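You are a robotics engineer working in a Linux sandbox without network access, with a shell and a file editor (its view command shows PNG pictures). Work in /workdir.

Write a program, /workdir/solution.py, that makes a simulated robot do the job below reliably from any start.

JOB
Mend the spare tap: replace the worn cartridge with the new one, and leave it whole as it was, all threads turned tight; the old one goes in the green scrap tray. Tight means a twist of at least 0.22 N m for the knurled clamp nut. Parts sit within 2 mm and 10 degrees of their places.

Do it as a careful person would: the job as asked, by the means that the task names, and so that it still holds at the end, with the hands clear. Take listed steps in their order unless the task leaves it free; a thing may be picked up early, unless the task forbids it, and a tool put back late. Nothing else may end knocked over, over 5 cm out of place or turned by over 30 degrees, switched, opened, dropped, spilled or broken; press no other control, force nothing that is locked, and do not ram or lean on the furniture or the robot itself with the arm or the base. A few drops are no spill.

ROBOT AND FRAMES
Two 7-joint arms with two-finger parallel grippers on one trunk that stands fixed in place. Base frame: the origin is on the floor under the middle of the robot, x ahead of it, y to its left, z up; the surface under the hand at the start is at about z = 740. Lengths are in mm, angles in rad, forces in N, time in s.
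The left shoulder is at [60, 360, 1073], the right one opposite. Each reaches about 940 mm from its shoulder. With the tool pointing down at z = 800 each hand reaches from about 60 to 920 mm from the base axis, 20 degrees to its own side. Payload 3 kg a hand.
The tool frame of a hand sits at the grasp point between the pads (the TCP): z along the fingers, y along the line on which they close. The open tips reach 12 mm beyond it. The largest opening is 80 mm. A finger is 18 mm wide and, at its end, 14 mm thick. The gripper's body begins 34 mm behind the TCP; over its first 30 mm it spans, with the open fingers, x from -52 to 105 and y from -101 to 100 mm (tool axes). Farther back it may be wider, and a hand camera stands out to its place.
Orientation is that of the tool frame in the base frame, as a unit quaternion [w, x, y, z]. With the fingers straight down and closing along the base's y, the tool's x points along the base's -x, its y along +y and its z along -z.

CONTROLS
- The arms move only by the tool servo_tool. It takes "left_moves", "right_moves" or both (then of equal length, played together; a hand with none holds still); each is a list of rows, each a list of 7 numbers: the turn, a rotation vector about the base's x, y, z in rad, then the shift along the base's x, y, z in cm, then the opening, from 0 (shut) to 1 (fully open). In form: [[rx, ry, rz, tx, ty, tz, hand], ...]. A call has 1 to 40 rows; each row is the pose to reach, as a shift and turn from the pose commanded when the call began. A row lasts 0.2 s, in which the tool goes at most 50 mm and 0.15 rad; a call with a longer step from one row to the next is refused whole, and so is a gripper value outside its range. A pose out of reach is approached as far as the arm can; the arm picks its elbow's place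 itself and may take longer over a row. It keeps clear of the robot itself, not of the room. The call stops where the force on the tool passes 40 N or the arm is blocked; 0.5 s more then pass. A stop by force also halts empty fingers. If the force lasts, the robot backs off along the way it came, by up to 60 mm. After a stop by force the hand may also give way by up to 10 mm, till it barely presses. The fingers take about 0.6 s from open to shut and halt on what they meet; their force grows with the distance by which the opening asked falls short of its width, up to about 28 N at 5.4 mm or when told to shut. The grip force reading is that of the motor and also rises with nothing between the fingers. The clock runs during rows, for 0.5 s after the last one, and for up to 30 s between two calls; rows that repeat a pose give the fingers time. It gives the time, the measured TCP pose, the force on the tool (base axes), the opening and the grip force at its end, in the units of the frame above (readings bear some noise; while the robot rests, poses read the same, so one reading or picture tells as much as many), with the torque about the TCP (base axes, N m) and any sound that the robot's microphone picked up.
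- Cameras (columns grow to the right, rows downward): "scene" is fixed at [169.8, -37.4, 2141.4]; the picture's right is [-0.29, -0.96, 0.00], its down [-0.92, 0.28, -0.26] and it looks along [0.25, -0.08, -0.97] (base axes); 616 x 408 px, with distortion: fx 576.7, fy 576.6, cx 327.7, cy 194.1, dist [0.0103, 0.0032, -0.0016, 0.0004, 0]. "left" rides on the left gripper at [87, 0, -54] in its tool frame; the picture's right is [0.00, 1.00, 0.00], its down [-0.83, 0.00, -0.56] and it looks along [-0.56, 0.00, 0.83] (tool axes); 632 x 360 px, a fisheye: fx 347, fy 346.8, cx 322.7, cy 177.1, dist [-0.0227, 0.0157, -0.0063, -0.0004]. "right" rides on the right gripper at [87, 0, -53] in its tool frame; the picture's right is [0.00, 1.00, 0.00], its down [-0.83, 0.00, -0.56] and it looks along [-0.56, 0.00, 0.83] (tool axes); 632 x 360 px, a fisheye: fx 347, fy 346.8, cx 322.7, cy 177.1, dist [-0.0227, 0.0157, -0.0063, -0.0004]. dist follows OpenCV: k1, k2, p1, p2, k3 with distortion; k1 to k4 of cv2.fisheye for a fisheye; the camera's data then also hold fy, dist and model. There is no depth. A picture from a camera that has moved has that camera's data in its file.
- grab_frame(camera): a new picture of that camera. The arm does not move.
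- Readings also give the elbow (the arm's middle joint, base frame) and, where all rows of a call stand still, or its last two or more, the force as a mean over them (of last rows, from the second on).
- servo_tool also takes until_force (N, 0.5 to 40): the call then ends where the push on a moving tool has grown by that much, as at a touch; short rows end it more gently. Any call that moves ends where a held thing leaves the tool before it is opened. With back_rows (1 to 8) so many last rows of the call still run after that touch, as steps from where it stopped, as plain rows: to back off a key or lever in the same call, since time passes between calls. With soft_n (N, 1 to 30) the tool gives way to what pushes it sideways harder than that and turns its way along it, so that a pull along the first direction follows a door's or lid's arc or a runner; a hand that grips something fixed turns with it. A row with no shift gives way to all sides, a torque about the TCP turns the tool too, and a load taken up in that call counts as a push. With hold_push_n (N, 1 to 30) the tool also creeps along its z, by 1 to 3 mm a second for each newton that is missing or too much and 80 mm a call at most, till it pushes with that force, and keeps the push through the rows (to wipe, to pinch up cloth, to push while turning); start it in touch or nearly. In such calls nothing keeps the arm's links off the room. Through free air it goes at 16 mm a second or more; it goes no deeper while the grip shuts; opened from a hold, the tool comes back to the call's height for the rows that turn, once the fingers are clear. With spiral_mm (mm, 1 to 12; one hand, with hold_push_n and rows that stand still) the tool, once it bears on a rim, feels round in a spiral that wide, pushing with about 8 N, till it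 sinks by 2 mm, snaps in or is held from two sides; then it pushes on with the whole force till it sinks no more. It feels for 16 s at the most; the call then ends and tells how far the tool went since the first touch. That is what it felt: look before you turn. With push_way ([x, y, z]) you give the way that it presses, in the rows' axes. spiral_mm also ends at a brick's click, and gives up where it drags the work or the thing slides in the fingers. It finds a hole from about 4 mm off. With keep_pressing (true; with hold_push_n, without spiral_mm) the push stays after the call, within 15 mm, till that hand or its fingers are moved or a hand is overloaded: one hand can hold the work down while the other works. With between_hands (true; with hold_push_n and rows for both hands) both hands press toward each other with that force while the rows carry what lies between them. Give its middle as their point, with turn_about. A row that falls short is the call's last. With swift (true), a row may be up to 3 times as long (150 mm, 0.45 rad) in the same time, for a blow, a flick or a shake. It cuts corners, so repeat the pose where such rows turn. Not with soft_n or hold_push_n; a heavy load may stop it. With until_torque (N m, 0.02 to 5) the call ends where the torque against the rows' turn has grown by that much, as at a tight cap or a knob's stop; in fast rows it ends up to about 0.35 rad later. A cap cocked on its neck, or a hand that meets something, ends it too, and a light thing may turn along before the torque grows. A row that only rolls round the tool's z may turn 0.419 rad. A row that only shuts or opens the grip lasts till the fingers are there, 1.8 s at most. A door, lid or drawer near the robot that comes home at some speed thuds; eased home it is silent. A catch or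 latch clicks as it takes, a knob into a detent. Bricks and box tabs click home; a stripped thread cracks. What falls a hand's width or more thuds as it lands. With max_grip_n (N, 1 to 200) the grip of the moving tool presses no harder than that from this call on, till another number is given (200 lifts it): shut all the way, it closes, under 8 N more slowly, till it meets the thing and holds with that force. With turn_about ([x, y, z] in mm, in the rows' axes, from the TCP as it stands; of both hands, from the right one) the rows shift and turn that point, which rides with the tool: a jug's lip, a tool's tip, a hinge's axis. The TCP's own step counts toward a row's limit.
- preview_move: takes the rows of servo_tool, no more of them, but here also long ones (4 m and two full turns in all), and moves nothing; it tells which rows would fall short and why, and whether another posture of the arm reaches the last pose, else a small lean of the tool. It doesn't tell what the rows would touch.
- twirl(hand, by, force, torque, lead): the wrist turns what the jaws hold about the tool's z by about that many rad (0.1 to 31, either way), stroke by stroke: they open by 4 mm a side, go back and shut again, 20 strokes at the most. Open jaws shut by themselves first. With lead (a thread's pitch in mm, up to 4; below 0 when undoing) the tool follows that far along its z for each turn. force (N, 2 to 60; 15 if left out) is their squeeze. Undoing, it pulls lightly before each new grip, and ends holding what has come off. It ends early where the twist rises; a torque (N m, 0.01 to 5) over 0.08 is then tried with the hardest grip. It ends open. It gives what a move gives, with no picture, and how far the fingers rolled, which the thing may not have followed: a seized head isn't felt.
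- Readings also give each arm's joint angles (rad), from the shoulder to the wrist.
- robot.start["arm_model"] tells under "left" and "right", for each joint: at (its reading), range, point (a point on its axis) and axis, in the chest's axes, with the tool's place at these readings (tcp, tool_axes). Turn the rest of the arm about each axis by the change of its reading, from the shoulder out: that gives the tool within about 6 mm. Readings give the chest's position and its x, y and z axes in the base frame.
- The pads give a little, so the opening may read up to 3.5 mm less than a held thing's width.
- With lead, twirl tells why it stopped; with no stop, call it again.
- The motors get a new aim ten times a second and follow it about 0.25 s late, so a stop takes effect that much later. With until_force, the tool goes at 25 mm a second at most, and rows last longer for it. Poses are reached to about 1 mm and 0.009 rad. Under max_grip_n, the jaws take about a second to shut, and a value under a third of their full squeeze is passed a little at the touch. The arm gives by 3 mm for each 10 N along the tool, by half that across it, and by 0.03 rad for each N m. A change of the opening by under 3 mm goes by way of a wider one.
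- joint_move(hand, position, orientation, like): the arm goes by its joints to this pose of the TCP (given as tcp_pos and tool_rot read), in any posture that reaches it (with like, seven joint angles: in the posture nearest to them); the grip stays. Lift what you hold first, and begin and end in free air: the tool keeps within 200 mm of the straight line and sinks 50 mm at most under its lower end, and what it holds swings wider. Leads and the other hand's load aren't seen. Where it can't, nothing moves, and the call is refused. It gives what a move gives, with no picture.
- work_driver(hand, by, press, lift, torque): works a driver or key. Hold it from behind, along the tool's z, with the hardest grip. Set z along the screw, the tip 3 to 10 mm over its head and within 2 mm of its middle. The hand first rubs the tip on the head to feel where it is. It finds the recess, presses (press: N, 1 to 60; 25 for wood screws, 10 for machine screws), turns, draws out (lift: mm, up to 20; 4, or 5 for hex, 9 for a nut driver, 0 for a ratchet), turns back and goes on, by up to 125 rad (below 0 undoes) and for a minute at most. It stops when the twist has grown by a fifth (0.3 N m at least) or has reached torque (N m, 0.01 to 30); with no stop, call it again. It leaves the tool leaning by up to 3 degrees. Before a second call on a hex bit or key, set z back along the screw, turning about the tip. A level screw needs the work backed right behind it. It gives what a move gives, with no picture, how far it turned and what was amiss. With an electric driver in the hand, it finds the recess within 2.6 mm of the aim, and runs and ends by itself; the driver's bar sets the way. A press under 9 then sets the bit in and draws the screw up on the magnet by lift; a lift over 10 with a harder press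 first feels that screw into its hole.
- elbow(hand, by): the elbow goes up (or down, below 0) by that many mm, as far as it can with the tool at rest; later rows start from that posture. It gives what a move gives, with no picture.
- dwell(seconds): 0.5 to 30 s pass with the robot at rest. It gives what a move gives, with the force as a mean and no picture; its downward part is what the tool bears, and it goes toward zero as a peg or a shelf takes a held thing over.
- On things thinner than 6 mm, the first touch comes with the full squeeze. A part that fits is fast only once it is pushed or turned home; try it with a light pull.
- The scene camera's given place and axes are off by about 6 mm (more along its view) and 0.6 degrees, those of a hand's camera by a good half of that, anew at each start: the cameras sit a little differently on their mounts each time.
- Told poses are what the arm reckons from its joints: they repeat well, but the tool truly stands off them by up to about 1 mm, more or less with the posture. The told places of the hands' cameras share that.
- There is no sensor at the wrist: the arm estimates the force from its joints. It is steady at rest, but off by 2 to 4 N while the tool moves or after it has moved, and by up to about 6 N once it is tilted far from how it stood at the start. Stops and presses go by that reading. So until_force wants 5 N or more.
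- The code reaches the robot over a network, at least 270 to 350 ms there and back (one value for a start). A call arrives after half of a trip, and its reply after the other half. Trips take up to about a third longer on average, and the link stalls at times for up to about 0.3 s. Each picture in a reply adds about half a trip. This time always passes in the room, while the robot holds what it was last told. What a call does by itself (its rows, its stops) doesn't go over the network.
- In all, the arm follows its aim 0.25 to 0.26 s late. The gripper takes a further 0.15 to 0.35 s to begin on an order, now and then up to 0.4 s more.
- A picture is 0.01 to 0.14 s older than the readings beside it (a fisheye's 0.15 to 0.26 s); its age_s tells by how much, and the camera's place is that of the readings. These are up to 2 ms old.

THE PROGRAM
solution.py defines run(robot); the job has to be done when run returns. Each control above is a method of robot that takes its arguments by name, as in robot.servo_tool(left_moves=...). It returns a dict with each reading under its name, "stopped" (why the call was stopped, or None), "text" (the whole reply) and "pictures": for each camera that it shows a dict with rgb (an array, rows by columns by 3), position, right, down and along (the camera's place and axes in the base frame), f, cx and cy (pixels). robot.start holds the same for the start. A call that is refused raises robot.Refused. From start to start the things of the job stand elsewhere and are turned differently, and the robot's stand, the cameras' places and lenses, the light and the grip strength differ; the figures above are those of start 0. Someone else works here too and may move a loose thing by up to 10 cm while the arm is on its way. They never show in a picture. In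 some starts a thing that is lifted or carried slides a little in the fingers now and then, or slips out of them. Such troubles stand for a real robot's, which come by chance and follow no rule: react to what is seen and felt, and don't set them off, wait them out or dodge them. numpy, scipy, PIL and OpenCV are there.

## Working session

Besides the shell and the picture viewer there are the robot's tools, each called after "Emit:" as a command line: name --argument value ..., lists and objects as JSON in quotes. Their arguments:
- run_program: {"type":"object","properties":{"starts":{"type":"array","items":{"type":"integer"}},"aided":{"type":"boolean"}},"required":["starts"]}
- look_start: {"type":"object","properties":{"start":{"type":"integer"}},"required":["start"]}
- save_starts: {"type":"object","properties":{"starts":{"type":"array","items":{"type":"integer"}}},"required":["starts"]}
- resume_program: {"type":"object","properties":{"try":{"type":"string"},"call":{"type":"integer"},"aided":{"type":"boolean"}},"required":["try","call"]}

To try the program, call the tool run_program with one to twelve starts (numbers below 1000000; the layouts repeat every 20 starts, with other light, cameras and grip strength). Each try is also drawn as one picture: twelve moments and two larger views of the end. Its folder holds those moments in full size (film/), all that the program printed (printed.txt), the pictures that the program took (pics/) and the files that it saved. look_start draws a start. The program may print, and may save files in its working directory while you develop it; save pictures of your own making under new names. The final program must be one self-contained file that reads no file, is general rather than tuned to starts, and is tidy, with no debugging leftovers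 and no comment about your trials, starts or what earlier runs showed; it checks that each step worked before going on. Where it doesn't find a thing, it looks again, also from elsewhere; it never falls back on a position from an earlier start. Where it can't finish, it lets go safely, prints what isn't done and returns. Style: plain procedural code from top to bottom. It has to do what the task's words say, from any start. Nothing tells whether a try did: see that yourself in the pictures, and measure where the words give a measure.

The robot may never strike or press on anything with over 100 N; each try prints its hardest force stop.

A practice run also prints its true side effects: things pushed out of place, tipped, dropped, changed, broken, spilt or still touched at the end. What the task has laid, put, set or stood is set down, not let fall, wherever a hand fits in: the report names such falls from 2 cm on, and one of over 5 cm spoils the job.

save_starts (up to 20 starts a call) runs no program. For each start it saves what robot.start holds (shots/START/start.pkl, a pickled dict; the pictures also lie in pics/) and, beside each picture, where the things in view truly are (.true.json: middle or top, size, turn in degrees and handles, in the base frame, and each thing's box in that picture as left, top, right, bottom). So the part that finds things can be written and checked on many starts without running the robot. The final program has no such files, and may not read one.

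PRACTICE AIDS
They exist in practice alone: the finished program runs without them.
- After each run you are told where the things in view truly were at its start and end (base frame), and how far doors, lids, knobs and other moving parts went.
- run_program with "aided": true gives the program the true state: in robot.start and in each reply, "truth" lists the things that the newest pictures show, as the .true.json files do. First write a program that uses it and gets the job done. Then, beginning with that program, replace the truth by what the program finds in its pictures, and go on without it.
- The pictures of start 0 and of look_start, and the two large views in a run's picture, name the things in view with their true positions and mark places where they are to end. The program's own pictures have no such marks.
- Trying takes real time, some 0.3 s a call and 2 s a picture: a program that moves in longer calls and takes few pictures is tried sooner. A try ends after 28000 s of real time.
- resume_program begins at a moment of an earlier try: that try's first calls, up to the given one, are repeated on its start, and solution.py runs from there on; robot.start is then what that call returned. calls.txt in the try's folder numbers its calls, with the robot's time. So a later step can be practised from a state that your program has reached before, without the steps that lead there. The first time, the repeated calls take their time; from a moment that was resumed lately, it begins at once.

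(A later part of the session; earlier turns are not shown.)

View /workdir/dev/a.png

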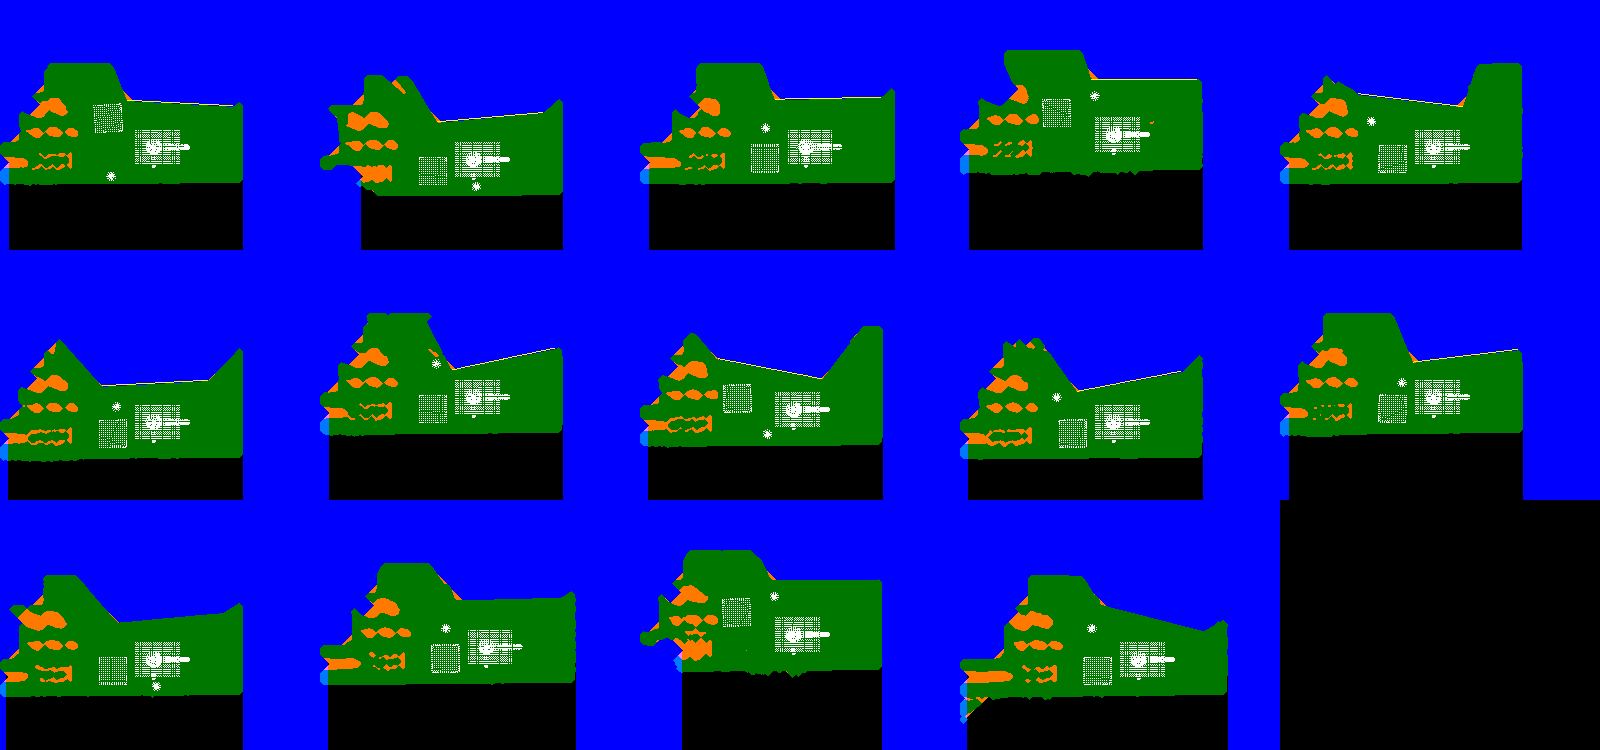

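```bash
cd /workdir; ls; ls dev src runs; cat src/00_head.py src/10_shapes.py src/20_models.py
```

```text
dev
pics
runs
shots
solution.py
src
start0
dev:
a.png
a1.py
b.png
bundle.pkl
bundle.py
c1.py
cam.py
e1.py
e2.py
e3.py
e4.py
e5.py
e6.py
e7.py
e8.py
hook.py
lib0.py
log.sh
mont.py
mounts.pkl
scenes0.png
scenes1.png
t.py
t1.py
t2.py
t3.py
t4.py
t5.py

runs:
002_start0
003_start0
004_start0
005_start0
006_start0
007_start0
008_start0
009_start0
010_start1
010_start16
010_start2
010_start3
011_start0
012_start20
012_start21
012_start22
012_start23
012_start24
012_start25
012_start26
012_start27
012_start28
012_start29

src:
00_head.py
10_shapes.py
20_models.py
30_vision.py
40_search.py
50_arm.py
"""Mend the spare tap with the right arm and its hand camera.

Every part is known by its shape and is found by fitting that shape to the edges in the
pictures. Lengths are in mm, and a pose is a 4 x 4 matrix in the base frame.
"""
import cv2
import numpy as np
from scipy import ndimage
from scipy.optimize import least_squares
from scipy.spatial.transform import Rotation

UP = np.array([0.0, 0.0, 1.0])
state = {}


class Trouble(Exception):
    """A step did not work and cannot be made good."""


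# ---------------------------------------------------------------- poses

def pose(position=(0, 0, 0), turn=np.eye(3)):
    T = np.eye(4)
    T[:3, :3] = turn
    T[:3, 3] = position
    return T


def about(axis, degrees):
    return Rotation.from_euler(axis, degrees, degrees=True).as_matrix()


def rotation(vector):
    return Rotation.from_rotvec(vector).as_matrix()


def turn_between(A, B):
    """Rotation vector, in base axes, that takes the orientation of A to that of B."""
    return Rotation.from_matrix(B[:3, :3] @ A[:3, :3].T).as_rotvec()


def inverse(T):
    return pose(-T[:3, :3].T @ T[:3, 3], T[:3, :3].T)


def apply(T, points):
    return np.asarray(points, float) @ T[:3, :3].T + T[:3, 3]


def shifted(T, shift):
    return pose(T[:3, 3] + shift, T[:3, :3])


def unit(vectors):
    return vectors / (np.linalg.norm(vectors, axis=-1, keepdims=True) + 1e-9)


def yaw_of(T):
    return np.degrees(np.arctan2(T[1, 0] - T[0, 1], T[0, 0] + T[1, 1]))


def tilt_of(T):
    return np.degrees(np.arccos(np.clip(T[2, 2], -1, 1)))


def swing(start, end):
    """Shortest rotation that takes one direction to another."""
    axis = np.cross(start, end)
    return rotation(unit(axis) * np.arctan2(np.linalg.norm(axis), np.dot(start, end)))


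def wrap(degrees, period=360.0):
    return (degrees + period / 2) % period - period / 2


# ---------------------------------------------------------------- shapes

CELL = 0.25


def lattice(*axes):
    return np.stack(np.meshgrid(*axes, indexing="ij"), axis=-1).reshape(-1, len(axes)).astype(float)


def circle(radius, height, spacing=9.0):
    angle = np.linspace(0, 2 * np.pi, max(12, int(2 * np.pi * radius / spacing)), endpoint=False)
    return np.c_[radius * np.cos(angle), radius * np.sin(angle), angle * 0 + height]


def turned(profile, at=np.eye(4), drawn=True, spacing=9.0):
    """A solid of revolution. Its profile lists radius, height and how the circle there shows:
    1 as a line, 0 only against the background, -1 never."""
    corners = np.array(profile, float)
    radius, low, high = corners[:, 0].max(), corners[:, 1].min(), corners[:, 1].max()
    field = np.zeros((int((high - low + 4) / CELL), int((radius + 2) / CELL)), np.uint8)
    cv2.fillPoly(field, [np.round((corners[:, :2] - [0, low - 2]) / CELL).astype(np.int32)], 1)
    field = (ndimage.distance_transform_edt(1 - field) - ndimage.distance_transform_edt(field)) * CELL
    skin = [circle(*(start + share * (end - start)), spacing)
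            for start, end in zip(corners[:, :2], np.roll(corners[:, :2], -1, axis=0)) if start[0] or end[0]
            for share in np.arange(0, 1, spacing / (np.linalg.norm(end - start) + 1e-6))]
    return dict(at=at, drawn=drawn, profile=corners, field=field, skin=np.concatenate(skin),
                low=np.array([-radius, -radius, low]), high=np.array([radius, radius, high]))


def block(low, high, at=np.eye(4), drawn=True, spacing=9.0):
    low, high = np.array(low, float), np.array(high, float)
    grid = lattice(*(np.linspace(a, b, int((b - a) / spacing) + 2) for a, b in zip(low, high)))
    return dict(at=at, drawn=drawn, low=low, high=high, skin=grid[((grid == low) | (grid == high)).any(1)])


def rod(start, end, radius, drawn=True):
    way = np.subtract(end, start, dtype=float)
    length = np.linalg.norm(way)
    return turned([(0, 0, 0), (radius, 0, -1), (radius, length, -1), (0, length, 0)],
                  pose(start, swing(UP, way / length)), drawn)


def placed(shapes, T, drawn=True):
    return [dict(shape, at=T @ shape["at"], drawn=drawn and shape["drawn"]) for shape in shapes]


def skin_of(shapes):
    return np.concatenate([apply(shape["at"], shape["skin"]) for shape in shapes])


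def local_distance(shape, points):
    if "field" not in shape:
        out = np.maximum(shape["low"] - points, points - shape["high"])
        return np.linalg.norm(np.maximum(out, 0), axis=-1) + np.minimum(out.max(-1), 0)
    field = shape["field"]
    column = np.hypot(points[..., 0], points[..., 1]) / CELL
    row = (points[..., 2] - shape["low"][2] + 2) / CELL
    near_column = np.minimum(column, field.shape[1] - 1)
    near_row = np.clip(row, 0, field.shape[0] - 1)
    inner = field[np.round(near_row).astype(int), np.round(near_column).astype(int)]
    beyond = np.hypot(column - near_column, row - near_row) * CELL
    return np.where(beyond > 0, np.hypot(inner, beyond), inner)


def distance(shapes, points):
    """Distance from each point to the nearest of the shapes, below 0 inside one."""
    return np.min([local_distance(shape, apply(inverse(shape["at"]), points)) for shape in shapes], axis=0)


def hidden(shapes, points, eye):
    """Which of the points are covered by one of the shapes, seen from the eye."""
    covered = np.zeros(len(points), bool)
    for shape in shapes:
        back = inverse(shape["at"])
        start = apply(back, points)
        way = apply(back, eye) - start + 1e-9
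        first, second = (shape["low"] + 0.3 - start) / way, (shape["high"] - 0.3 - start) / way
        enter = np.maximum(np.minimum(first, second).max(1), 0)
        leave = np.minimum(np.maximum(first, second).min(1), 1)
        hit = np.flatnonzero((enter < leave) & ~covered)
        if "field" in shape and len(hit):
            steps = enter[hit, None] + (leave - enter)[hit, None] * np.linspace(0, 1, 40)
            inside = local_distance(shape, start[hit, None] + steps[..., None] * way[hit, None])
            hit = hit[inside.min(1) < -0.55]
        covered[hit] = True
    return covered


def line_points(start, end, spacing):
    count = max(1, int(round(np.linalg.norm(end - start) / spacing)))
    share = (np.arange(count)[:, None] + 0.5) / count
    return start + share * (end - start), np.tile(unit(end - start), (count, 1))


def turned_lines(shape, eye, spacing):
    profile = shape["profile"]
    sides = np.roll(profile[:, :2], -1, axis=0) - profile[:, :2]
    normals = unit(sides[:, ::-1] * [1, -1])
    eye_radius, eye_angle = np.hypot(eye[0], eye[1]), np.arctan2(eye[1], eye[0])
    lines = []
    for i, (radius, height, shows) in enumerate(profile):
        if radius > 0 and shows >= 0:
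            count = max(8, int(2 * np.pi * radius / spacing))
            angle = (np.arange(count) + 0.5) * 2 * np.pi / count
            out = eye_radius * np.cos(angle - eye_angle) - radius
            before, after = (n[0] * out + n[1] * (eye[2] - height) > 0 for n in (normals[i - 1], normals[i]))
            angle = angle[(before | after) if shows else (before != after)]
            lines.append((np.c_[radius * np.cos(angle), radius * np.sin(angle), angle * 0 + height],
                          np.c_[-np.sin(angle), np.cos(angle), angle * 0]))
        if radius > 0 and normals[i, 0] > 0.05 and np.linalg.norm(sides[i]) > spacing / 2:
            cosine = (radius - normals[i, 1] * (eye[2] - height) / normals[i, 0]) / (eye_radius + 1e-9)
            for side in (-1, 1) if abs(cosine) < 1 else ():
                angle = eye_angle + side * np.arccos(cosine)
                ends = [np.array([r * np.cos(angle), r * np.sin(angle), z])
                        for r, z in (profile[i, :2], profile[i, :2] + sides[i])]
                lines.append(line_points(*ends, spacing))
    return lines


def block_lines(shape, eye, spacing):
    bounds = np.array([shape["low"], shape["high"]])
    facing = np.array([eye < bounds[0], eye > bounds[1]])
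    lines = []
    for along in range(3):
        a, b = (along + 1) % 3, (along + 2) % 3
        for i, j in ((0, 0), (0, 1), (1, 0), (1, 1)):
            if facing[i, a] or facing[j, b]:
                ends = bounds.copy()
                ends[:, a], ends[:, b] = bounds[i, a], bounds[j, b]
                length = bounds[1, along] - bounds[0, along]
                lines.append(line_points(*ends, max(spacing, length / 25)))
    return lines


def outline(shapes, eye, others, spacing):
    """Points on the lines that the shapes show to the eye, and the lines' directions there."""
    points, ways = [], []
    for shape in shapes:
        if shape["drawn"]:
            lines_of = turned_lines if "field" in shape else block_lines
            for spots, way in lines_of(shape, apply(inverse(shape["at"]), eye), spacing):
                points.append(apply(shape["at"], spots))
                ways.append(way @ shape["at"][:3, :3].T)
    points, ways = np.concatenate(points), np.concatenate(ways)
    seen = ~hidden(shapes + others, points, eye)
    return points[seen], ways[seen]


# ---------------------------------------------------------------- the things of the job

TABLE = 740.0
SPOUT = [(0, -20, 64), (0, -50, 64), (0, -63, 70), (0, -80, 110), (0, -91, 121), (0, -114, 125), (0, -127, 118),
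         (0, -134, 101), (0, -134, 82)]
CARTRIDGE = [turned([(0, 0, 0), (17.1, 0.2, 1), (17, 14, 1), (17.2, 33.5, 1), (11.9, 34, 1), (12.1, 47.2, 1), (0, 48, 0)]),
             block((-5, -5, 48), (5, 5, 77.6))]
SHAPES = {
    "body": [turned([(0, 33, 0), (31.4, 33, -1), (31.4, 35, 1), (23.9, 38.8, 1), (23.8, 92, -1), (28.3, 98, 0),
                     (28.9, 106.5, 1), (20.6, 110, -1), (20.3, 120, -1), (18.5, 119.3, 1), (18.1, 89, 0), (0, 89, 0)]),
             block((-64.7, -99.6, 6.3), (64.7, 69.6, 33.3)), block((-67, -102, 0.3), (67, 72, 6.3))]
    + [rod(start, end, 8.9) for start, end in zip(SPOUT, SPOUT[1:])],
    "old": CARTRIDGE,
    "new": CARTRIDGE,
    "ring": [turned([(12.7, 0.3, 1), (17.1, 0.2, 1), (17.2, 8.6, 1), (12.7, 8.9, 1)])],
    "nut": [turned([(21.5, 0, 1), (24.7, 0.1, 1), (24.6, 25.3, 1), (12.5, 25.7, 1), (12.7, 22.2, 1), (21.5, 22, 0)])],
    "dome": [turned([(26, -0.1, 1), (28.8, -0.3, 1), (28.7, 30, 1), (23.2, 37.2, 0), (14.1, 43, 0), (8.7, 42.6, 1),
                     (9.2, 41, -1), (14, 41, -1), (26, 29, -1)])],
    "lever": [turned([(0, 0, 0), (12.8, -0.3, 1), (12.9, 18.6, 1), (8.2, 24, 0), (6.6, 24.1, 1), (0, 24.1, 0)]),
              turned([(0, 10, 0), (4.5, 10, -1), (4.5, 26, -1), (6.6, 27.6, 0), (6.3, 31, 1), (8.6, 66, 0), (6, 76, 1),
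                      (3.5, 76, -1), (3.3, 80, 0), (0, 80, 0)], pose((0, 0, 8.4), about("y", -90)))],
    "tray": [block((-54, -54, 0), (54, 54, 4), drawn=False)]
    + [block((53, -48, 1), (54.5, 48, 27.5), pose(turn=about("z", angle))) for angle in (0, 90, 180, 270)],
}
SEAT = {"old": 89.0, "new": 89.0, "ring": 123.0, "nut": 110.0, "dome": 107.0, "lever": 150.0}
SEAT = {name: pose((0, 0, height), about("y", lean)) for name, height, lean in (
    ("old", 89, 0), ("new", 89, 0), ("ring", 123, 0), ("nut", 110, 0), ("dome", 107, 0), ("lever", 150.6, -3))}

# Spots of known colour on each thing, and the colours' bounds: the logarithms of brightness, of
# red over green and of blue over green, each taken against the wood of the bench.
BARREL = [circle(17.2, 19), circle(17.2, 28), circle(12.1, 41)]
SPOTS = {name: (colour, np.concatenate(circles)) for name, colour, circles in (
    ("body", "brass", [circle(23.9, 52), circle(23.9, 75), circle(28.7, 102)]),
    ("old", "brown", BARREL),
    ("new", "blue", BARREL),
    ("ring", "red", [circle(15, 8.8), circle(15, 0.2), circle(17.2, 4.5)]),
    ("nut", "grey", [circle(16, 25.6), circle(21, 25.5)]),
    ("dome", "brass", [circle(28.8, 8), circle(28.7, 22), circle(26, 33.6), circle(18, 40.6), circle(26, 8)]),
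    ("lever", "grey", [apply(SHAPES["lever"][1]["at"], circle(*place)) for place in ((7, 40), (7.7, 52), (8.5, 64))]),
    ("tray", "green", [circle(20, 4), circle(48, 4)]))}
COLOURS = {"wood": ((-1.2, -0.17, -0.06), (0.8, 0.07, 0.09)), "brass": ((-2.0, 0.05, -1.5), (0.5, 0.5, -0.15)),
           "brown": ((-2.2, -0.1, -0.2), (-0.9, 0.3, 0.2)), "blue": ((-2.5, -1.5, 0.5), (0.3, -0.12, 2.0)),
           "red": ((-2.8, 0.5, -0.05), (0.0, 2.0, 0.45)), "grey": ((-0.8, -0.25, 0.25), (0.8, -0.11, 0.42)),
           "green": ((-2.0, -1.5, -0.15), (0.4, -0.38, 0.35))}

FINGER = [block((-9, 0, -10), (9, 14, 12), spacing=6), block((-11, 6, -34), (11, 26, -2))]


def finger_shapes(hand, width):
    return [shape for angle in (0, 180) for shape in
            placed(FINGER, hand @ pose(turn=about("z", angle)) @ pose((0, width / 2, 0)))]
```

```bash
cd /workdir; cat src/30_vision.py src/40_search.py src/50_arm.py
```

```text
# ---------------------------------------------------------------- pictures

EDGE = 0.05
STANDING = (30, 30, 1e-3, 1e-5, 1e-5, 0.3)
ANYHOW = (10, 10, 10, 0.2, 0.2, 0.2)


def make_shot(picture, hand, width):
    """A picture with what the fits need of it: its camera, its colours and its edges."""
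    image = cv2.GaussianBlur(np.log(picture["rgb"].astype(np.float32) + 20), (0, 0), 0.8)
    axes = np.array([picture["right"], picture["down"], picture["along"]], float).T
    dx, dy = (cv2.Scharr(image, cv2.CV_32F, *order, scale=1 / 32) for order in ((1, 0), (0, 1)))
    red, green, blue = np.log(np.maximum(np.exp(image) - 16, 4)).transpose(2, 0, 1)
    return dict(camera=pose(picture["position"], Rotation.from_matrix(axes).as_matrix()),
                focal=np.array([picture["f"], picture["fy"]]), centre=np.array([picture["cx"], picture["cy"]]),
                dist=np.array(picture["dist"], float), fingers=finger_shapes(hand, width),
                tints=np.dstack([green, red - green, blue - green]),
                edges=np.dstack([(dx * dx - dy * dy).sum(2), (2 * dx * dy).sum(2)]))


def camera_of(shot):
    return shot["camera"] @ state["mount"]


def project(shot, points):
    """Pixels of points in a fisheye picture."""
    local = apply(inverse(camera_of(shot)), points)
    radius = np.hypot(local[..., 0], local[..., 1]) + 1e-9
    angle = np.minimum(np.arctan2(radius, local[..., 2]), 1.3)
    bent = angle * np.polyval([*shot["dist"][::-1], 1], angle * angle)
    return local[..., :2] * (bent / radius)[..., None] * shot["focal"] + shot["centre"]


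def in_picture(shot, pixels, margin=3):
    size = np.array(shot["tints"].shape[1::-1])
    return np.all((pixels > margin) & (pixels < size - 1 - margin), axis=-1)


def sample(image, pixels):
    rows, columns = pixels[..., 1].ravel(), pixels[..., 0].ravel()
    layers = [ndimage.map_coordinates(layer, [rows, columns], order=1, mode="nearest")
              for layer in np.atleast_3d(image).transpose(2, 0, 1)]
    return np.stack(layers, axis=-1).reshape(*pixels.shape[:-1], *image.shape[2:])


def seen_lines(shapes, shot, others, spacing_px=4.0):
    """The shapes' visible line points, their pixels and the lines' normals in the picture."""
    eye = camera_of(shot)[:3, 3]
    spacing = spacing_px * np.linalg.norm(shapes[0]["at"][:3, 3] - eye) / shot["focal"][0]
    points, ways = outline(shapes, eye, others + shot["fingers"], spacing)
    pixels = project(shot, points)
    normals = unit(project(shot, points + 0.1 * ways) - pixels)[:, ::-1] * [1, -1]
    keep = in_picture(shot, pixels)
    return points[keep], pixels[keep], normals[keep]


def edge_profiles(shot, pixels, normals, offsets):
    """How strongly the picture changes across each line, at these offsets from it."""
    along = normals[:, ::-1] * [1, -1]
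    spots = pixels[:, None] + offsets[None, :, None] * normals[:, None]
    edges = sum(sample(shot["edges"], spots + side * along[:, None]) for side in (-1.5, 0, 1.5)) / 3
    doubled = np.c_[normals[:, 0] ** 2 - normals[:, 1] ** 2, 2 * normals[:, 0] * normals[:, 1]]
    across = np.einsum("ijk,ik->ij", edges, doubled)
    return np.sqrt(np.maximum(2 * across - np.linalg.norm(edges, axis=2), 0))


def nearest_edges(shot, pixels, normals, reach):
    """For each line point, the offset of the likeliest edge near it and how clear that edge is."""
    offsets = np.arange(-2.5 * reach - 1, 2.5 * reach + 1.1, 0.5)
    strength = ndimage.gaussian_filter1d(edge_profiles(shot, pixels, normals, offsets), 1.0, axis=1)
    before, middle, after = strength[:, :-2], strength[:, 1:-1], strength[:, 2:]
    clear = np.where((middle >= before) & (middle > after), middle ** 2 / (middle ** 2 + EDGE ** 2), 0)
    best = np.argmax(clear * np.exp(-0.5 * (offsets[1:-1] / reach) ** 2), axis=1)
    pick = np.arange(len(pixels)), best
    bend = np.minimum(before[pick] - 2 * middle[pick] + after[pick], -1e-9)
    return offsets[1:-1][best] + np.clip(0.25 * (before[pick] - after[pick]) / bend, -0.5, 0.5), clear[pick]


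def support(shapes, shots, others):
    """The share of the shapes' lines that the pictures bear out, and the number of points tried."""
    total, count = 0.0, 0
    for shot in shots:
        points, pixels, normals = seen_lines(shapes, shot, others)
        if len(points):
            offset, clear = nearest_edges(shot, pixels, normals, 1.0)
            total += np.sum(np.sqrt(clear) * np.exp(-0.5 * (offset / 0.9) ** 2))
            count += len(points)
    return total / (count + 5), count


def likeness(tints, colour):
    low, high = np.array(COLOURS[colour]) + state["wood"]
    beyond = np.maximum(np.maximum(low - tints, tints - high), 0) / (0.15, 0.04, 0.04)
    return np.exp(-0.5 * (beyond ** 2).sum(-1))


def colour_match(name, T, shots, others):
    """The share of a thing's visible spots that have its colour; a half if none can be seen."""
    colour, spots = SPOTS[name]
    spots = apply(T, spots)
    matches = [[0.5, 0.5]]
    for shot in shots:
        pixels = project(shot, spots)
        covers = placed(SHAPES[name], T) + others + shot["fingers"]
        seen = in_picture(shot, pixels) & ~hidden(covers, spots, camera_of(shot)[:3, 3])
        matches.append(likeness(sample(shot["tints"], pixels[seen]), colour))
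    return np.concatenate(matches).mean()


def fit(shapes, T, shots, others, freedom, reaches=(6, 4, 2.5, 1.5, 1), mount_freedom=(1e-5,) * 6):
    """Move the shapes from the pose T until their lines lie on the edges in the pictures.

    freedom is how far they may be off: shifts along and turns about the base axes. With
    mount_freedom, the camera's seat on the hand is corrected as well.
    """
    stiffness = 1 / np.r_[freedom, mount_freedom] ** 2
    moved = np.zeros(12)
    for reach in reaches:
        slopes, gaps, weights = [], [], []
        for shot in shots:
            points, pixels, normals = seen_lines(placed(shapes, T), shot, others)
            if len(points):
                offset, clear = nearest_edges(shot, pixels, normals, reach)
                slope = np.stack([((project(shot, points + 0.01 * axis) - pixels) * normals).sum(1) * 100
                                  for axis in np.eye(3)], axis=1)
                camera = camera_of(shot)
                slopes.append(np.c_[slope, np.cross(points - T[:3, 3], slope), -slope @ camera[:3, :3],
                                    -np.cross(points - camera[:3, 3], slope) @ camera[:3, :3]])
                gaps.append(offset)
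                weights.append(clear)
        if not slopes:
            break
        slopes, gaps, weights = (np.concatenate(a) for a in (slopes, gaps, weights))
        step = np.zeros(12)
        for scale in (1.0, 0.8, 0.6, 0.5, 0.5):
            weight = weights / (1 + ((gaps - slopes @ step) / (scale * reach)) ** 2) ** 2 / reach ** 2
            step = np.linalg.solve(slopes.T @ (slopes * weight[:, None]) + np.diag(stiffness),
                                   slopes.T @ (gaps * weight) - stiffness * moved)
        moved += step
        T = pose(T[:3, 3] + step[:3], rotation(step[3:6]) @ T[:3, :3])
        state["mount"] = state["mount"] @ pose(step[6:9], rotation(step[9:]))
    return T


# ---------------------------------------------------------------- finding things in pictures

SURE = 0.42
MAP_CELL = 4.0
MAP_CORNER = np.array([150.0, -850.0])
MAP_SIZE = (250, 320)


def tap_shapes():
    """The body with all that sits on it, in the body's own frame."""
    return SHAPES["body"] + [shape for name in state["stack"] for shape in placed(SHAPES[name], SEAT[name])]


def shapes_of(name):
    return tap_shapes() if name == "body" else SHAPES[name]


def pose_of(name):
    if name == state["held"]:
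        return state["hand"] @ state["grasp"]
    if name in state["stack"]:
        return state["at"]["body"] @ SEAT[name]
    return state["at"][name]


def scene(*without):
    """The shapes of all things whose places are known, but for those named."""
    names = [name for name in [*state["at"], state["held"]] if name and name not in without]
    return [shape for name in names for shape in placed(shapes_of(name), pose_of(name))]


def floor_at(point):
    """Height of what a thing would stand on there: the tap's board, the tray or the bench."""
    for name, index in (("body", 1), ("tray", 0)):
        if name in state["at"]:
            plate = SHAPES[name][index]
            local = apply(inverse(state["at"][name]), point)[:2]
            if np.all((local > plate["low"][:2]) & (local < plate["high"][:2])):
                return TABLE + plate["high"][2]
    return TABLE


def quality(name, T, shots):
    """How well the pictures show the thing at this pose, from 0 to 1."""
    others = scene(name)
    share, count = support(placed(shapes_of(name), T), shots, others)
    return share * (0.55 + 0.45 * colour_match(name, T, shots, others)) * min(1.0, count / 30)


def cover_mask(shot, shapes):
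    mask = np.zeros(shot["tints"].shape[:2], np.uint8)
    for shape in shapes:
        cv2.fillConvexPoly(mask, cv2.convexHull(np.round(project(shot, skin_of([shape]))).astype(np.int32)), 1)
    return cv2.dilate(mask, np.ones((5, 5), np.uint8)) > 0


def colour_seeds(name, shots, heights, count):
    """Places that have the thing's colour in the pictures, the likeliest first."""
    colour, spots = SPOTS[name]
    size = 0.5 * np.linalg.norm(spots - spots.mean(0), axis=1).mean()
    axes = np.arange(280, 950, 6.0), np.arange(-700, 300, 6.0), TABLE + np.array(heights, float)
    places = lattice(*axes)
    known = [shape for shape in scene(name) if "field" in shape]
    votes, views = np.zeros(len(places)), np.zeros(len(places))
    for shot in shots:
        match = likeness(shot["tints"], colour)
        match = np.where(cover_mask(shot, known), np.minimum(match, 0.2), match)
        blur = size * shot["focal"][0] / (camera_of(shot)[2, 3] - TABLE)
        blobs = cv2.GaussianBlur(match, (0, 0), blur) - 0.8 * cv2.GaussianBlur(match, (0, 0), 3 * blur)
        pixels = project(shot, places)
        seen = in_picture(shot, pixels)
        seen[seen] = sample(cover_mask(shot, shot["fingers"]).astype(np.float32), pixels[seen]) < 0.5
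        votes[seen] += np.sqrt(np.maximum(sample(blobs, pixels[seen]), 0))
        views += seen
    votes /= views + 0.5
    seeds = []
    while len(seeds) < count and votes.max() > 0.08:
        seeds.append(places[np.argmax(votes)])
        votes[np.linalg.norm(places - seeds[-1], axis=1) < 20 + 2 * size] = 0
    return seeds


def attitudes(name, kind):
    """Orientations to try: "standing", "resting" in any way that is stable, or "leaning" anyhow."""
    yaws = np.arange(0, 360, 15)
    if name == "lever":
        rolls = {"standing": [0], "resting": [0, 90, -90, 130, -130, 180], "leaning": [0, 90, -90, 180]}[kind]
        slopes = [-50, -20, 20, 50] if kind == "leaning" else [0]
        return [about("xyz", (roll, slope, yaw)) for roll in rolls for slope in slopes for yaw in yaws]
    upright = [about("z", yaw) for yaw in {"body": yaws, "tray": yaws[:6], "old": yaws[:6:2],
                                           "new": yaws[:6:2]}.get(name, [0])]
    tilts = {"standing": [], "resting": [90, 180], "leaning": [15, 30, 48, 68, 90, 112, 135, 158, 180]}[kind]
    return upright + [about("yz", (tilt, yaw)) for tilt in tilts
                      for yaw in np.linspace(0, 360, 1 + int(23 * np.sin(np.radians(tilt))), endpoint=False)]


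def edge_maps(shot):
    """For eight directions, how near each pixel is to an edge that runs that way."""
    if "maps" not in shot:
        doubled = np.arange(8) * np.pi / 4
        across = shot["edges"] @ np.array([np.cos(doubled), np.sin(doubled)], np.float32)
        power = np.maximum(3 * across - 2 * np.linalg.norm(shot["edges"], axis=2, keepdims=True), 0)
        maps = ndimage.gaussian_filter(np.sqrt(power / (power + EDGE ** 2)), (1, 1, 0))
        maps = ndimage.maximum_filter(maps, (3, 3, 1))
        shot["maps"] = maps - 0.5 * maps.mean(2, keepdims=True)
    return shot["maps"]


def rough_match(shapes, T, shifts, shots, others):
    """How well the lines meet edges when the shapes are moved from T by each of the shifts."""
    total, count = np.zeros(len(shifts)), 8
    for shot in shots:
        points, pixels, normals = seen_lines(placed(shapes, T), shot, others, 7.0)
        if len(points):
            maps = edge_maps(shot)
            way = np.round(np.arctan2(normals[:, 1], normals[:, 0]) / np.pi * 8).astype(int) % 8
            slide = project(shot, points.mean(0) + shifts) - project(shot, points.mean(0))
            spots = np.clip(np.round(pixels + slide[:, None]).astype(int), 0, np.array(maps.shape[1::-1]) - 1)
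            total += maps[spots[..., 1], spots[..., 0], way].sum(1)
            count += len(points)
    return total / count


def search(name, shots, seeds, kind):
    """The best pose of a thing near any of the seeds, and its quality."""
    shapes, others = shapes_of(name), scene(name)
    skin, middle = skin_of(shapes), SPOTS[name][1].mean(0)
    span = np.arange(-18, 19, 3.0 if kind == "leaning" else 2.0)
    shifts = lattice(span, span, span if kind == "leaning" else [0])
    guesses = []
    for seed in seeds:
        for turn in attitudes(name, kind):
            T = pose(seed - turn @ middle, turn)
            if kind != "leaning":
                T[2, 3] = (TABLE if name in ("body", "tray") else floor_at(seed)) - (skin @ turn[2]).min()
            scores = rough_match(shapes, T, shifts, shots, others if kind == "leaning" else [])
            guesses.append((scores.max(), shifted(T, shifts[scores.argmax()])))
    guesses.sort(key=lambda guess: -guess[0] * (1 + colour_match(name, guess[1], shots[:1], [])))
    best = (0.0, None)
    for _, T in guesses[:3 if kind == "standing" else 10]:
        T = fit(shapes, T, shots, others, STANDING if kind == "standing" else ANYHOW, (4, 3, 2, 1.5, 1))
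        depth = max(TABLE - apply(T, skin)[:, 2].min(), -distance(others, apply(T, skin)).min() if others else 0)
        score = quality(name, T, shots) - 0.03 * max(0.0, depth - 3)
        if score > best[0]:
            best = (score, T)
    return best


def learn_wood(shots):
    """The bench's colour under this light: the commonest strong tint in reach of the hand."""
    places = lattice(np.arange(400, 760, 6.0), np.arange(-400, 100, 6.0), [TABLE])
    tints = np.concatenate([sample(shot["tints"], pixels[in_picture(shot, pixels)])
                            for shot in shots for pixels in [project(shot, places)]])
    state["wood"] = np.median(tints[tints[:, 2] < np.percentile(tints[:, 2], 70)], axis=0)


def map_bench(shots):
    """Chart where the bench is bare, and where something tall (the leaflet, a wall) bounds it."""
    cells = lattice(*(np.arange(n) for n in MAP_SIZE)) * MAP_CELL + MAP_CORNER
    places = np.c_[cells, np.full(len(cells), TABLE)]
    wood, views, shaded = (np.zeros(len(places)) for _ in range(3))
    for shot in shots:
        pixels = project(shot, places)
        inside = in_picture(shot, pixels) & (sample(cover_mask(shot, shot["fingers"]) * 1.0, pixels) < 0.5)
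        covered = sample(cover_mask(shot, scene()) * 1.0, pixels) > 0.5
        wood += (inside & ~covered) * likeness(sample(shot["tints"], pixels), "wood")
        views += inside & ~covered
        shaded += inside & covered
    bare = np.where(views > 0, wood > 0.55 * views, shaded > 0) | (distance(scene(), places) < 10)
    bare = ndimage.binary_opening(ndimage.median_filter(bare.reshape(MAP_SIZE), 3), iterations=3)
    tap_row, tap_column = np.round((state["at"]["body"][:2, 3] - MAP_CORNER) / MAP_CELL).astype(int)
    patches = ndimage.label(bare)[0]
    bare = patches == patches[tap_row, tap_column]
    bench = ndimage.binary_fill_holes(ndimage.binary_closing(np.pad(bare, 12), iterations=10))[12:-12, 12:-12]
    tall = ~bench
    tall[:tap_row - 15] = tall[tap_row - 15]
    for key, blocked in (("to_clutter", bench & ~bare), ("to_edge", ~bench), ("to_tall", tall)):
        state[key] = (ndimage.distance_transform_edt(~blocked) - 0.5) * MAP_CELL


def on_map(key, points):
    return sample(state[key], ((points[..., :2] - MAP_CORNER) / MAP_CELL)[..., ::-1])


# ---------------------------------------------------------------- the arm

DOWN = np.diag([-1.0, 1.0, -1.0])


def hand_pose(position, yaw=0.0, pitch=0.0):
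    """Fingers down. At yaw 0 the camera is on the robot's side; pitch tips the fingers away from it."""
    return pose(position, about("z", yaw) @ about("y", -pitch) @ DOWN)


def hand_yaw(hand):
    return wrap(yaw_of(hand[:3, :3] @ DOWN) - 65) + 65


def between(start, end, step):
    """Hand poses along a straight way, turning only through the wrist's free range."""
    yaws = [hand_yaw(start), hand_yaw(end)]
    leans = [Rotation.from_matrix(swing(-UP, hand[:3, 2])).as_rotvec() for hand in (start, end)]
    shift = end[:3, 3] - start[:3, 3]
    turn = np.radians(abs(yaws[1] - yaws[0])) + np.linalg.norm(leans[1] - leans[0])
    count = max(1, int(np.ceil(max(np.linalg.norm(shift) / step, turn / 0.14))))
    return [pose(start[:3, 3] + share * shift, rotation(leans[0] + share * (leans[1] - leans[0]))
                 @ about("z", yaws[0] + share * (yaws[1] - yaws[0])) @ DOWN)
            for share in np.arange(1, count + 1) / count]


def take_in(reply):
    """Keep the readings of a reply, and tell why the call was stopped, if it was."""
    w, x, y, z = reply["right_tool_rot"]
    state["hand"] = pose(reply["right_tcp_pos"], Rotation.from_quat([x, y, z, w]).as_matrix())
    state["width"] = reply["right_grip_width"]
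    state["reply"] = reply
    return reply.get("stopped")


def row(turn=(0, 0, 0), shift=(0, 0, 0)):
    return [*map(float, turn), *(float(mm) / 10 for mm in shift), state["opening"]]


def servo(rows, **options):
    return take_in(state["robot"].servo_tool(right_moves=rows, **options))


def move(target, step=40.0, **options):
    """Go straight to a hand pose, by at most step mm a row."""
    while True:
        start = state["hand"]
        way = between(start, target, step)
        rows = [row(turn_between(start, hand), hand[:3, 3] - start[:3, 3]) for hand in way[:21]]
        stopped = servo(rows + rows[-1:], **options)
        if stopped or len(way) <= 21:
            return stopped


def set_fingers(width):
    state["opening"] = float(np.clip(width / 80, 0, 1))
    return servo([row()] * 2)


def take_shot():
    picture = state["robot"].grab_frame(camera="right")["pictures"]["right"]
    return make_shot(picture, state["hand"], state["width"])


def park_left_arm():
    shift = np.array([400, 430, 1200]) - state["robot"].start["left_tcp_pos"]
    count = int(np.linalg.norm(shift) / 40) + 1
    rows = [[0, 0, 0, *map(float, shift * (i + 1) / count / 10), 1] for i in range(count)]
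    take_in(state["robot"].servo_tool(left_moves=rows))
```

```bash
cd /workdir; cat dev/hook.py; echo ------; cat dev/t.py; echo ------; cat dev/t5.py; echo -----; cat dev/c1.py
```

```text
# ================= dev hooks
import pickle
LOG=[]
def log(*a): LOG.append(' '.join(str(x) for x in a))
np.set_printoptions(precision=1,suppress=True,linewidth=200)
NAMES=dict(lever='spare tap lever',dome='brass dome',nut='knurled clamp nut',ring='thrust ring',old='worn cartridge',new='new cartridge',tray='green scrap tray',body='spare tap body',leaflet='tap leaflet')
KN={};N=[];TAG=['']
HALF=dict(old=39,new=39,ring=4.5,nut=13,dome=21.5,lever=12,tray=14,leaflet=0)
def true_pose(k,t):
    c=np.array(t['centre'],float)
    if k=='body':
        R=about('z',t['yaw']+90); return pose([*(c-R@[0,-38,0])[:2],740],R)
    if k=='lever':
        R=about('z',t['yaw']+90)@about('y',-t['tilt']); return pose(c-R@[-33.5,0,12],R)
    R=about('z',t['yaw'])@about('y',t['tilt']); return pose(c-R@[0,0,HALF[k]],R)
def upd(r):
    for t in r.get('truth',[]):
        for k,n in NAMES.items():
            if t['name']==n and 'centre' in t: KN[k]=t
def TP(k): return true_pose(k,KN[k])
def st(k): t=KN.get(k); return '%s(c=%s yaw %d tilt %d)'%(k,t['centre'],t['yaw'],t['tilt']) if t else k+'?'
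def desc(T): return '%s yaw %.1f tilt %.1f'%(T[:3,3],yaw_of(T),tilt_of(T))
_take_in=take_in
def take_in(r):
    s=_take_in(r); upd(r); H=state['hand']
    log('   t=%.0f %s y%.0f t%.0f F%s Tz%.2f w%.1f q1=%.2f q5=%.2f q6=%.2f q7=%.2f el=%d %s'%(r['clock'],H[:3,3],hand_yaw(H),180-tilt_of(H),r['right_force'],r['right_torque'][2],r['right_grip_width'],*[r['right_joint angles'][i] for i in (0,4,5,6)],r['right_elbow'][1],'STOP '+s[:110] if s else ''),r.get('sound') or '')
    return s
def take_shot():
    r=state['robot'].grab_frame(camera='right'); upd(r); L=state['reply']
    N.append(dict(tag=TAG[0],held=state.get('held'),truth=dict(KN),tcp=L['right_tcp_pos'],rot=L['right_tool_rot'],width=L['right_grip_width'],pic=r['pictures']['right'],mount=state['mount'].copy(),at={k:v.copy() for k,v in state.get('at',{}).items()}))
    log('   shot',len(N)-1)
    return make_shot(r['pictures']['right'],state['hand'],state['width'])
def begin(robot):
    state.update(robot=robot,mount=np.eye(4),opening=min(1.0,robot.start['right_grip_width']/80)); take_in(robot.start)
def dump(): pickle.dump(N,open('data.pkl','wb')); open('log.txt','w').write('\n'.join(LOG)+'\n')
------
import pickle,glob,time,sys,json
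import numpy as np
np.set_printoptions(precision=2,suppress=True,linewidth=180)
for f in sorted(glob.glob('/workdir/src/*.py')): exec(compile(open(f).read(),f,'exec'))
state['mount']=np.eye(4)
def q2R(q): return Rotation.from_quat([q[1],q[2],q[3],q[0]]).as_matrix()
def loadN(run):
    N=pickle.load(open(glob.glob('/workdir/runs/'+run+'/data.pkl')[0],'rb'))
    for n in N:
        n['shot']=make_shot(n['pic'],pose(n['tcp'],q2R(n['rot'])),n['width']); n['shot']['rgb']=n['pic']['rgb']
    return N
def draw(shot,shapes,others=[],z=3,size=(210,240),centre=None,sp=4):
    P,px,nn=seen_lines(shapes,shot,others,sp)
    rgb=shot['rgb']
    im=cv2.resize(rgb[:,:,::-1],None,fx=z,fy=z,interpolation=cv2.INTER_CUBIC)
    for p in px: cv2.circle(im,tuple(np.round(((p+.5)*z-.5)*8).astype(int)),8,(255,255,0),-1,cv2.LINE_AA,3)
    c=(project(shot,np.array(centre,float)) if centre is not None else (px.min(0)+px.max(0))/2 if len(px) else np.array([316,180]))
    x0=int(np.clip(c[0]-size[0]/2,0,632-size[0])); y0=int(np.clip(c[1]-size[1]/2,0,360-size[1]))
    return im[int(y0*z):int(y0*z)+int(size[1]*z),int(x0*z):int(x0*z)+int(size[0]*z)][::-1,::-1].copy()
def sheet(ims,cols,out='/workdir/dev/a.png'):
    ims=list(ims)
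    while len(ims)%cols: ims.append(ims[0]*0)
    cv2.imwrite(out,np.vstack([np.hstack(ims[i:i+cols]) for i in range(0,len(ims),cols)]))
def stack(names): 
    out=list(SHAPES['body'])
    for k in names: out+=placed(SHAPES[k],SEAT[k])
    return out
def desc(T): return '%s yaw %.1f tilt %.1f'%(T[:3,3],yaw_of(T),tilt_of(T))
def mdesc(): M=state['mount']; return 'mount %s %s'%(M[:3,3],np.degrees(Rotation.from_matrix(M[:3,:3]).as_rotvec()))
HALF=dict(old=39,new=39,ring=4.5,nut=13,dome=21.5,lever=12,tray=14,leaflet=0)
def true_pose(k,t):
    c=np.array(t['centre'],float)
    if k=='body':
        R=about('z',t['yaw']+90); return pose([*(c-R@[0,-38,0])[:2],740],R)
    if k=='lever':
        R=about('z',t['yaw']+90)@about('y',-t['tilt']); return pose(c-R@[-33.5,0,12],R)
    R=about('z',t['yaw'])@about('y',t['tilt']); return pose(c-R@[0,0,HALF[k]],R)
def world(n): return {k:true_pose(k,t) for k,t in n['truth'].items() if k!='leaflet'}
------
exec(open('/workdir/dev/t.py').read())
runs=['012_start%d'%i for i in range(20,30)]+['010_start1','010_start2','010_start3','010_start16']; ims=[]
for r in runs:
    N=loadN(r); W=world(N[5]); sh=[n['shot'] for n in N[:6]]; t=time.time()
    state.update(mount=np.eye(4),at={},stack=['old','ring','nut','dome','lever'],held=None)
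    learn_wood(sh[:2])
    q,T=search('body',sh[:1],colour_seeds('body',sh[:1],[100],3),'standing'); out='%s tap q%.2f %s'%(r[4:],q,T[:2,3]-W['body'][:2,3])
    for k in (2,3,6): T=fit(tap_shapes(),T,sh[:k],[],STANDING,(10,8,6,4,3,2,1.5,1),(4,4,6,.006,.006,.006))
    state['at']['body']=T; out+=' -> q%.2f %s %.1f'%(quality('body',T,sh),T[:2,3]-W['body'][:2,3],yaw_of(T))
    for k,h in (('tray',4),('new',28)):
        q,T=search(k,sh[:2],colour_seeds(k,sh[:2],[h],4),'standing'); state['at'][k]=T
        out+=' | %s q%.2f %s %.0f'%(k,q,T[:2,3]-W[k][:2,3],wrap(yaw_of(T)-yaw_of(W[k]),90))
    map_bench(sh); print(out,'%.1fs'%(time.time()-t))
    im=np.dstack([(state['to_tall']<0)*255,(state['to_edge']>0)*120,(state['to_clutter']<0)*255]).astype(np.uint8)
    for p in skin_of(scene()): im[tuple(np.round((p[:2]-MAP_CORNER)/4).astype(int))]=255
    t=N[5]['truth'].get('leaflet')
    if t:
        R=about('z',t['yaw']+90)
        for y in range(-210,211,4): im[tuple(np.round((np.array(t['centre'])+R@[-53,y,0]-[*MAP_CORNER,0])[:2]/4).astype(int))]=(0,255,255)
    ims.append(im[::-1,::-1])
sheet(ims,5)
-----
def run(robot):
    begin(robot)
    try:
        park_left_arm()
        for p in ((450,-270,1120),(480,0,1120)):
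            move(hand_pose(p,0,-15)); take_shot()
        T=TP('body')[:3,3]
        move(hand_pose(T+[0,0,260],-50)); take_shot()
        for yaw,z in ((20,215),(100,250),(170,210)):
            move(hand_pose(T+[0,0,z],yaw)); take_shot()
        p=TP('new')[:3,3]; move(hand_pose(p+[0,0,210],30)); take_shot()
        rows=[[0,1.0,0,0,0,-15,1],[0,-1.0,0,0,0,-15,1],[1.0,0,0,0,0,-15,1],[0,0,0,90,0,0,1]]
        for r in (rows[:1],rows):
            q=robot.preview_move(right_moves=r); print({k:v for k,v in q.items() if k not in('truth','pictures')})
    finally: dump()
```

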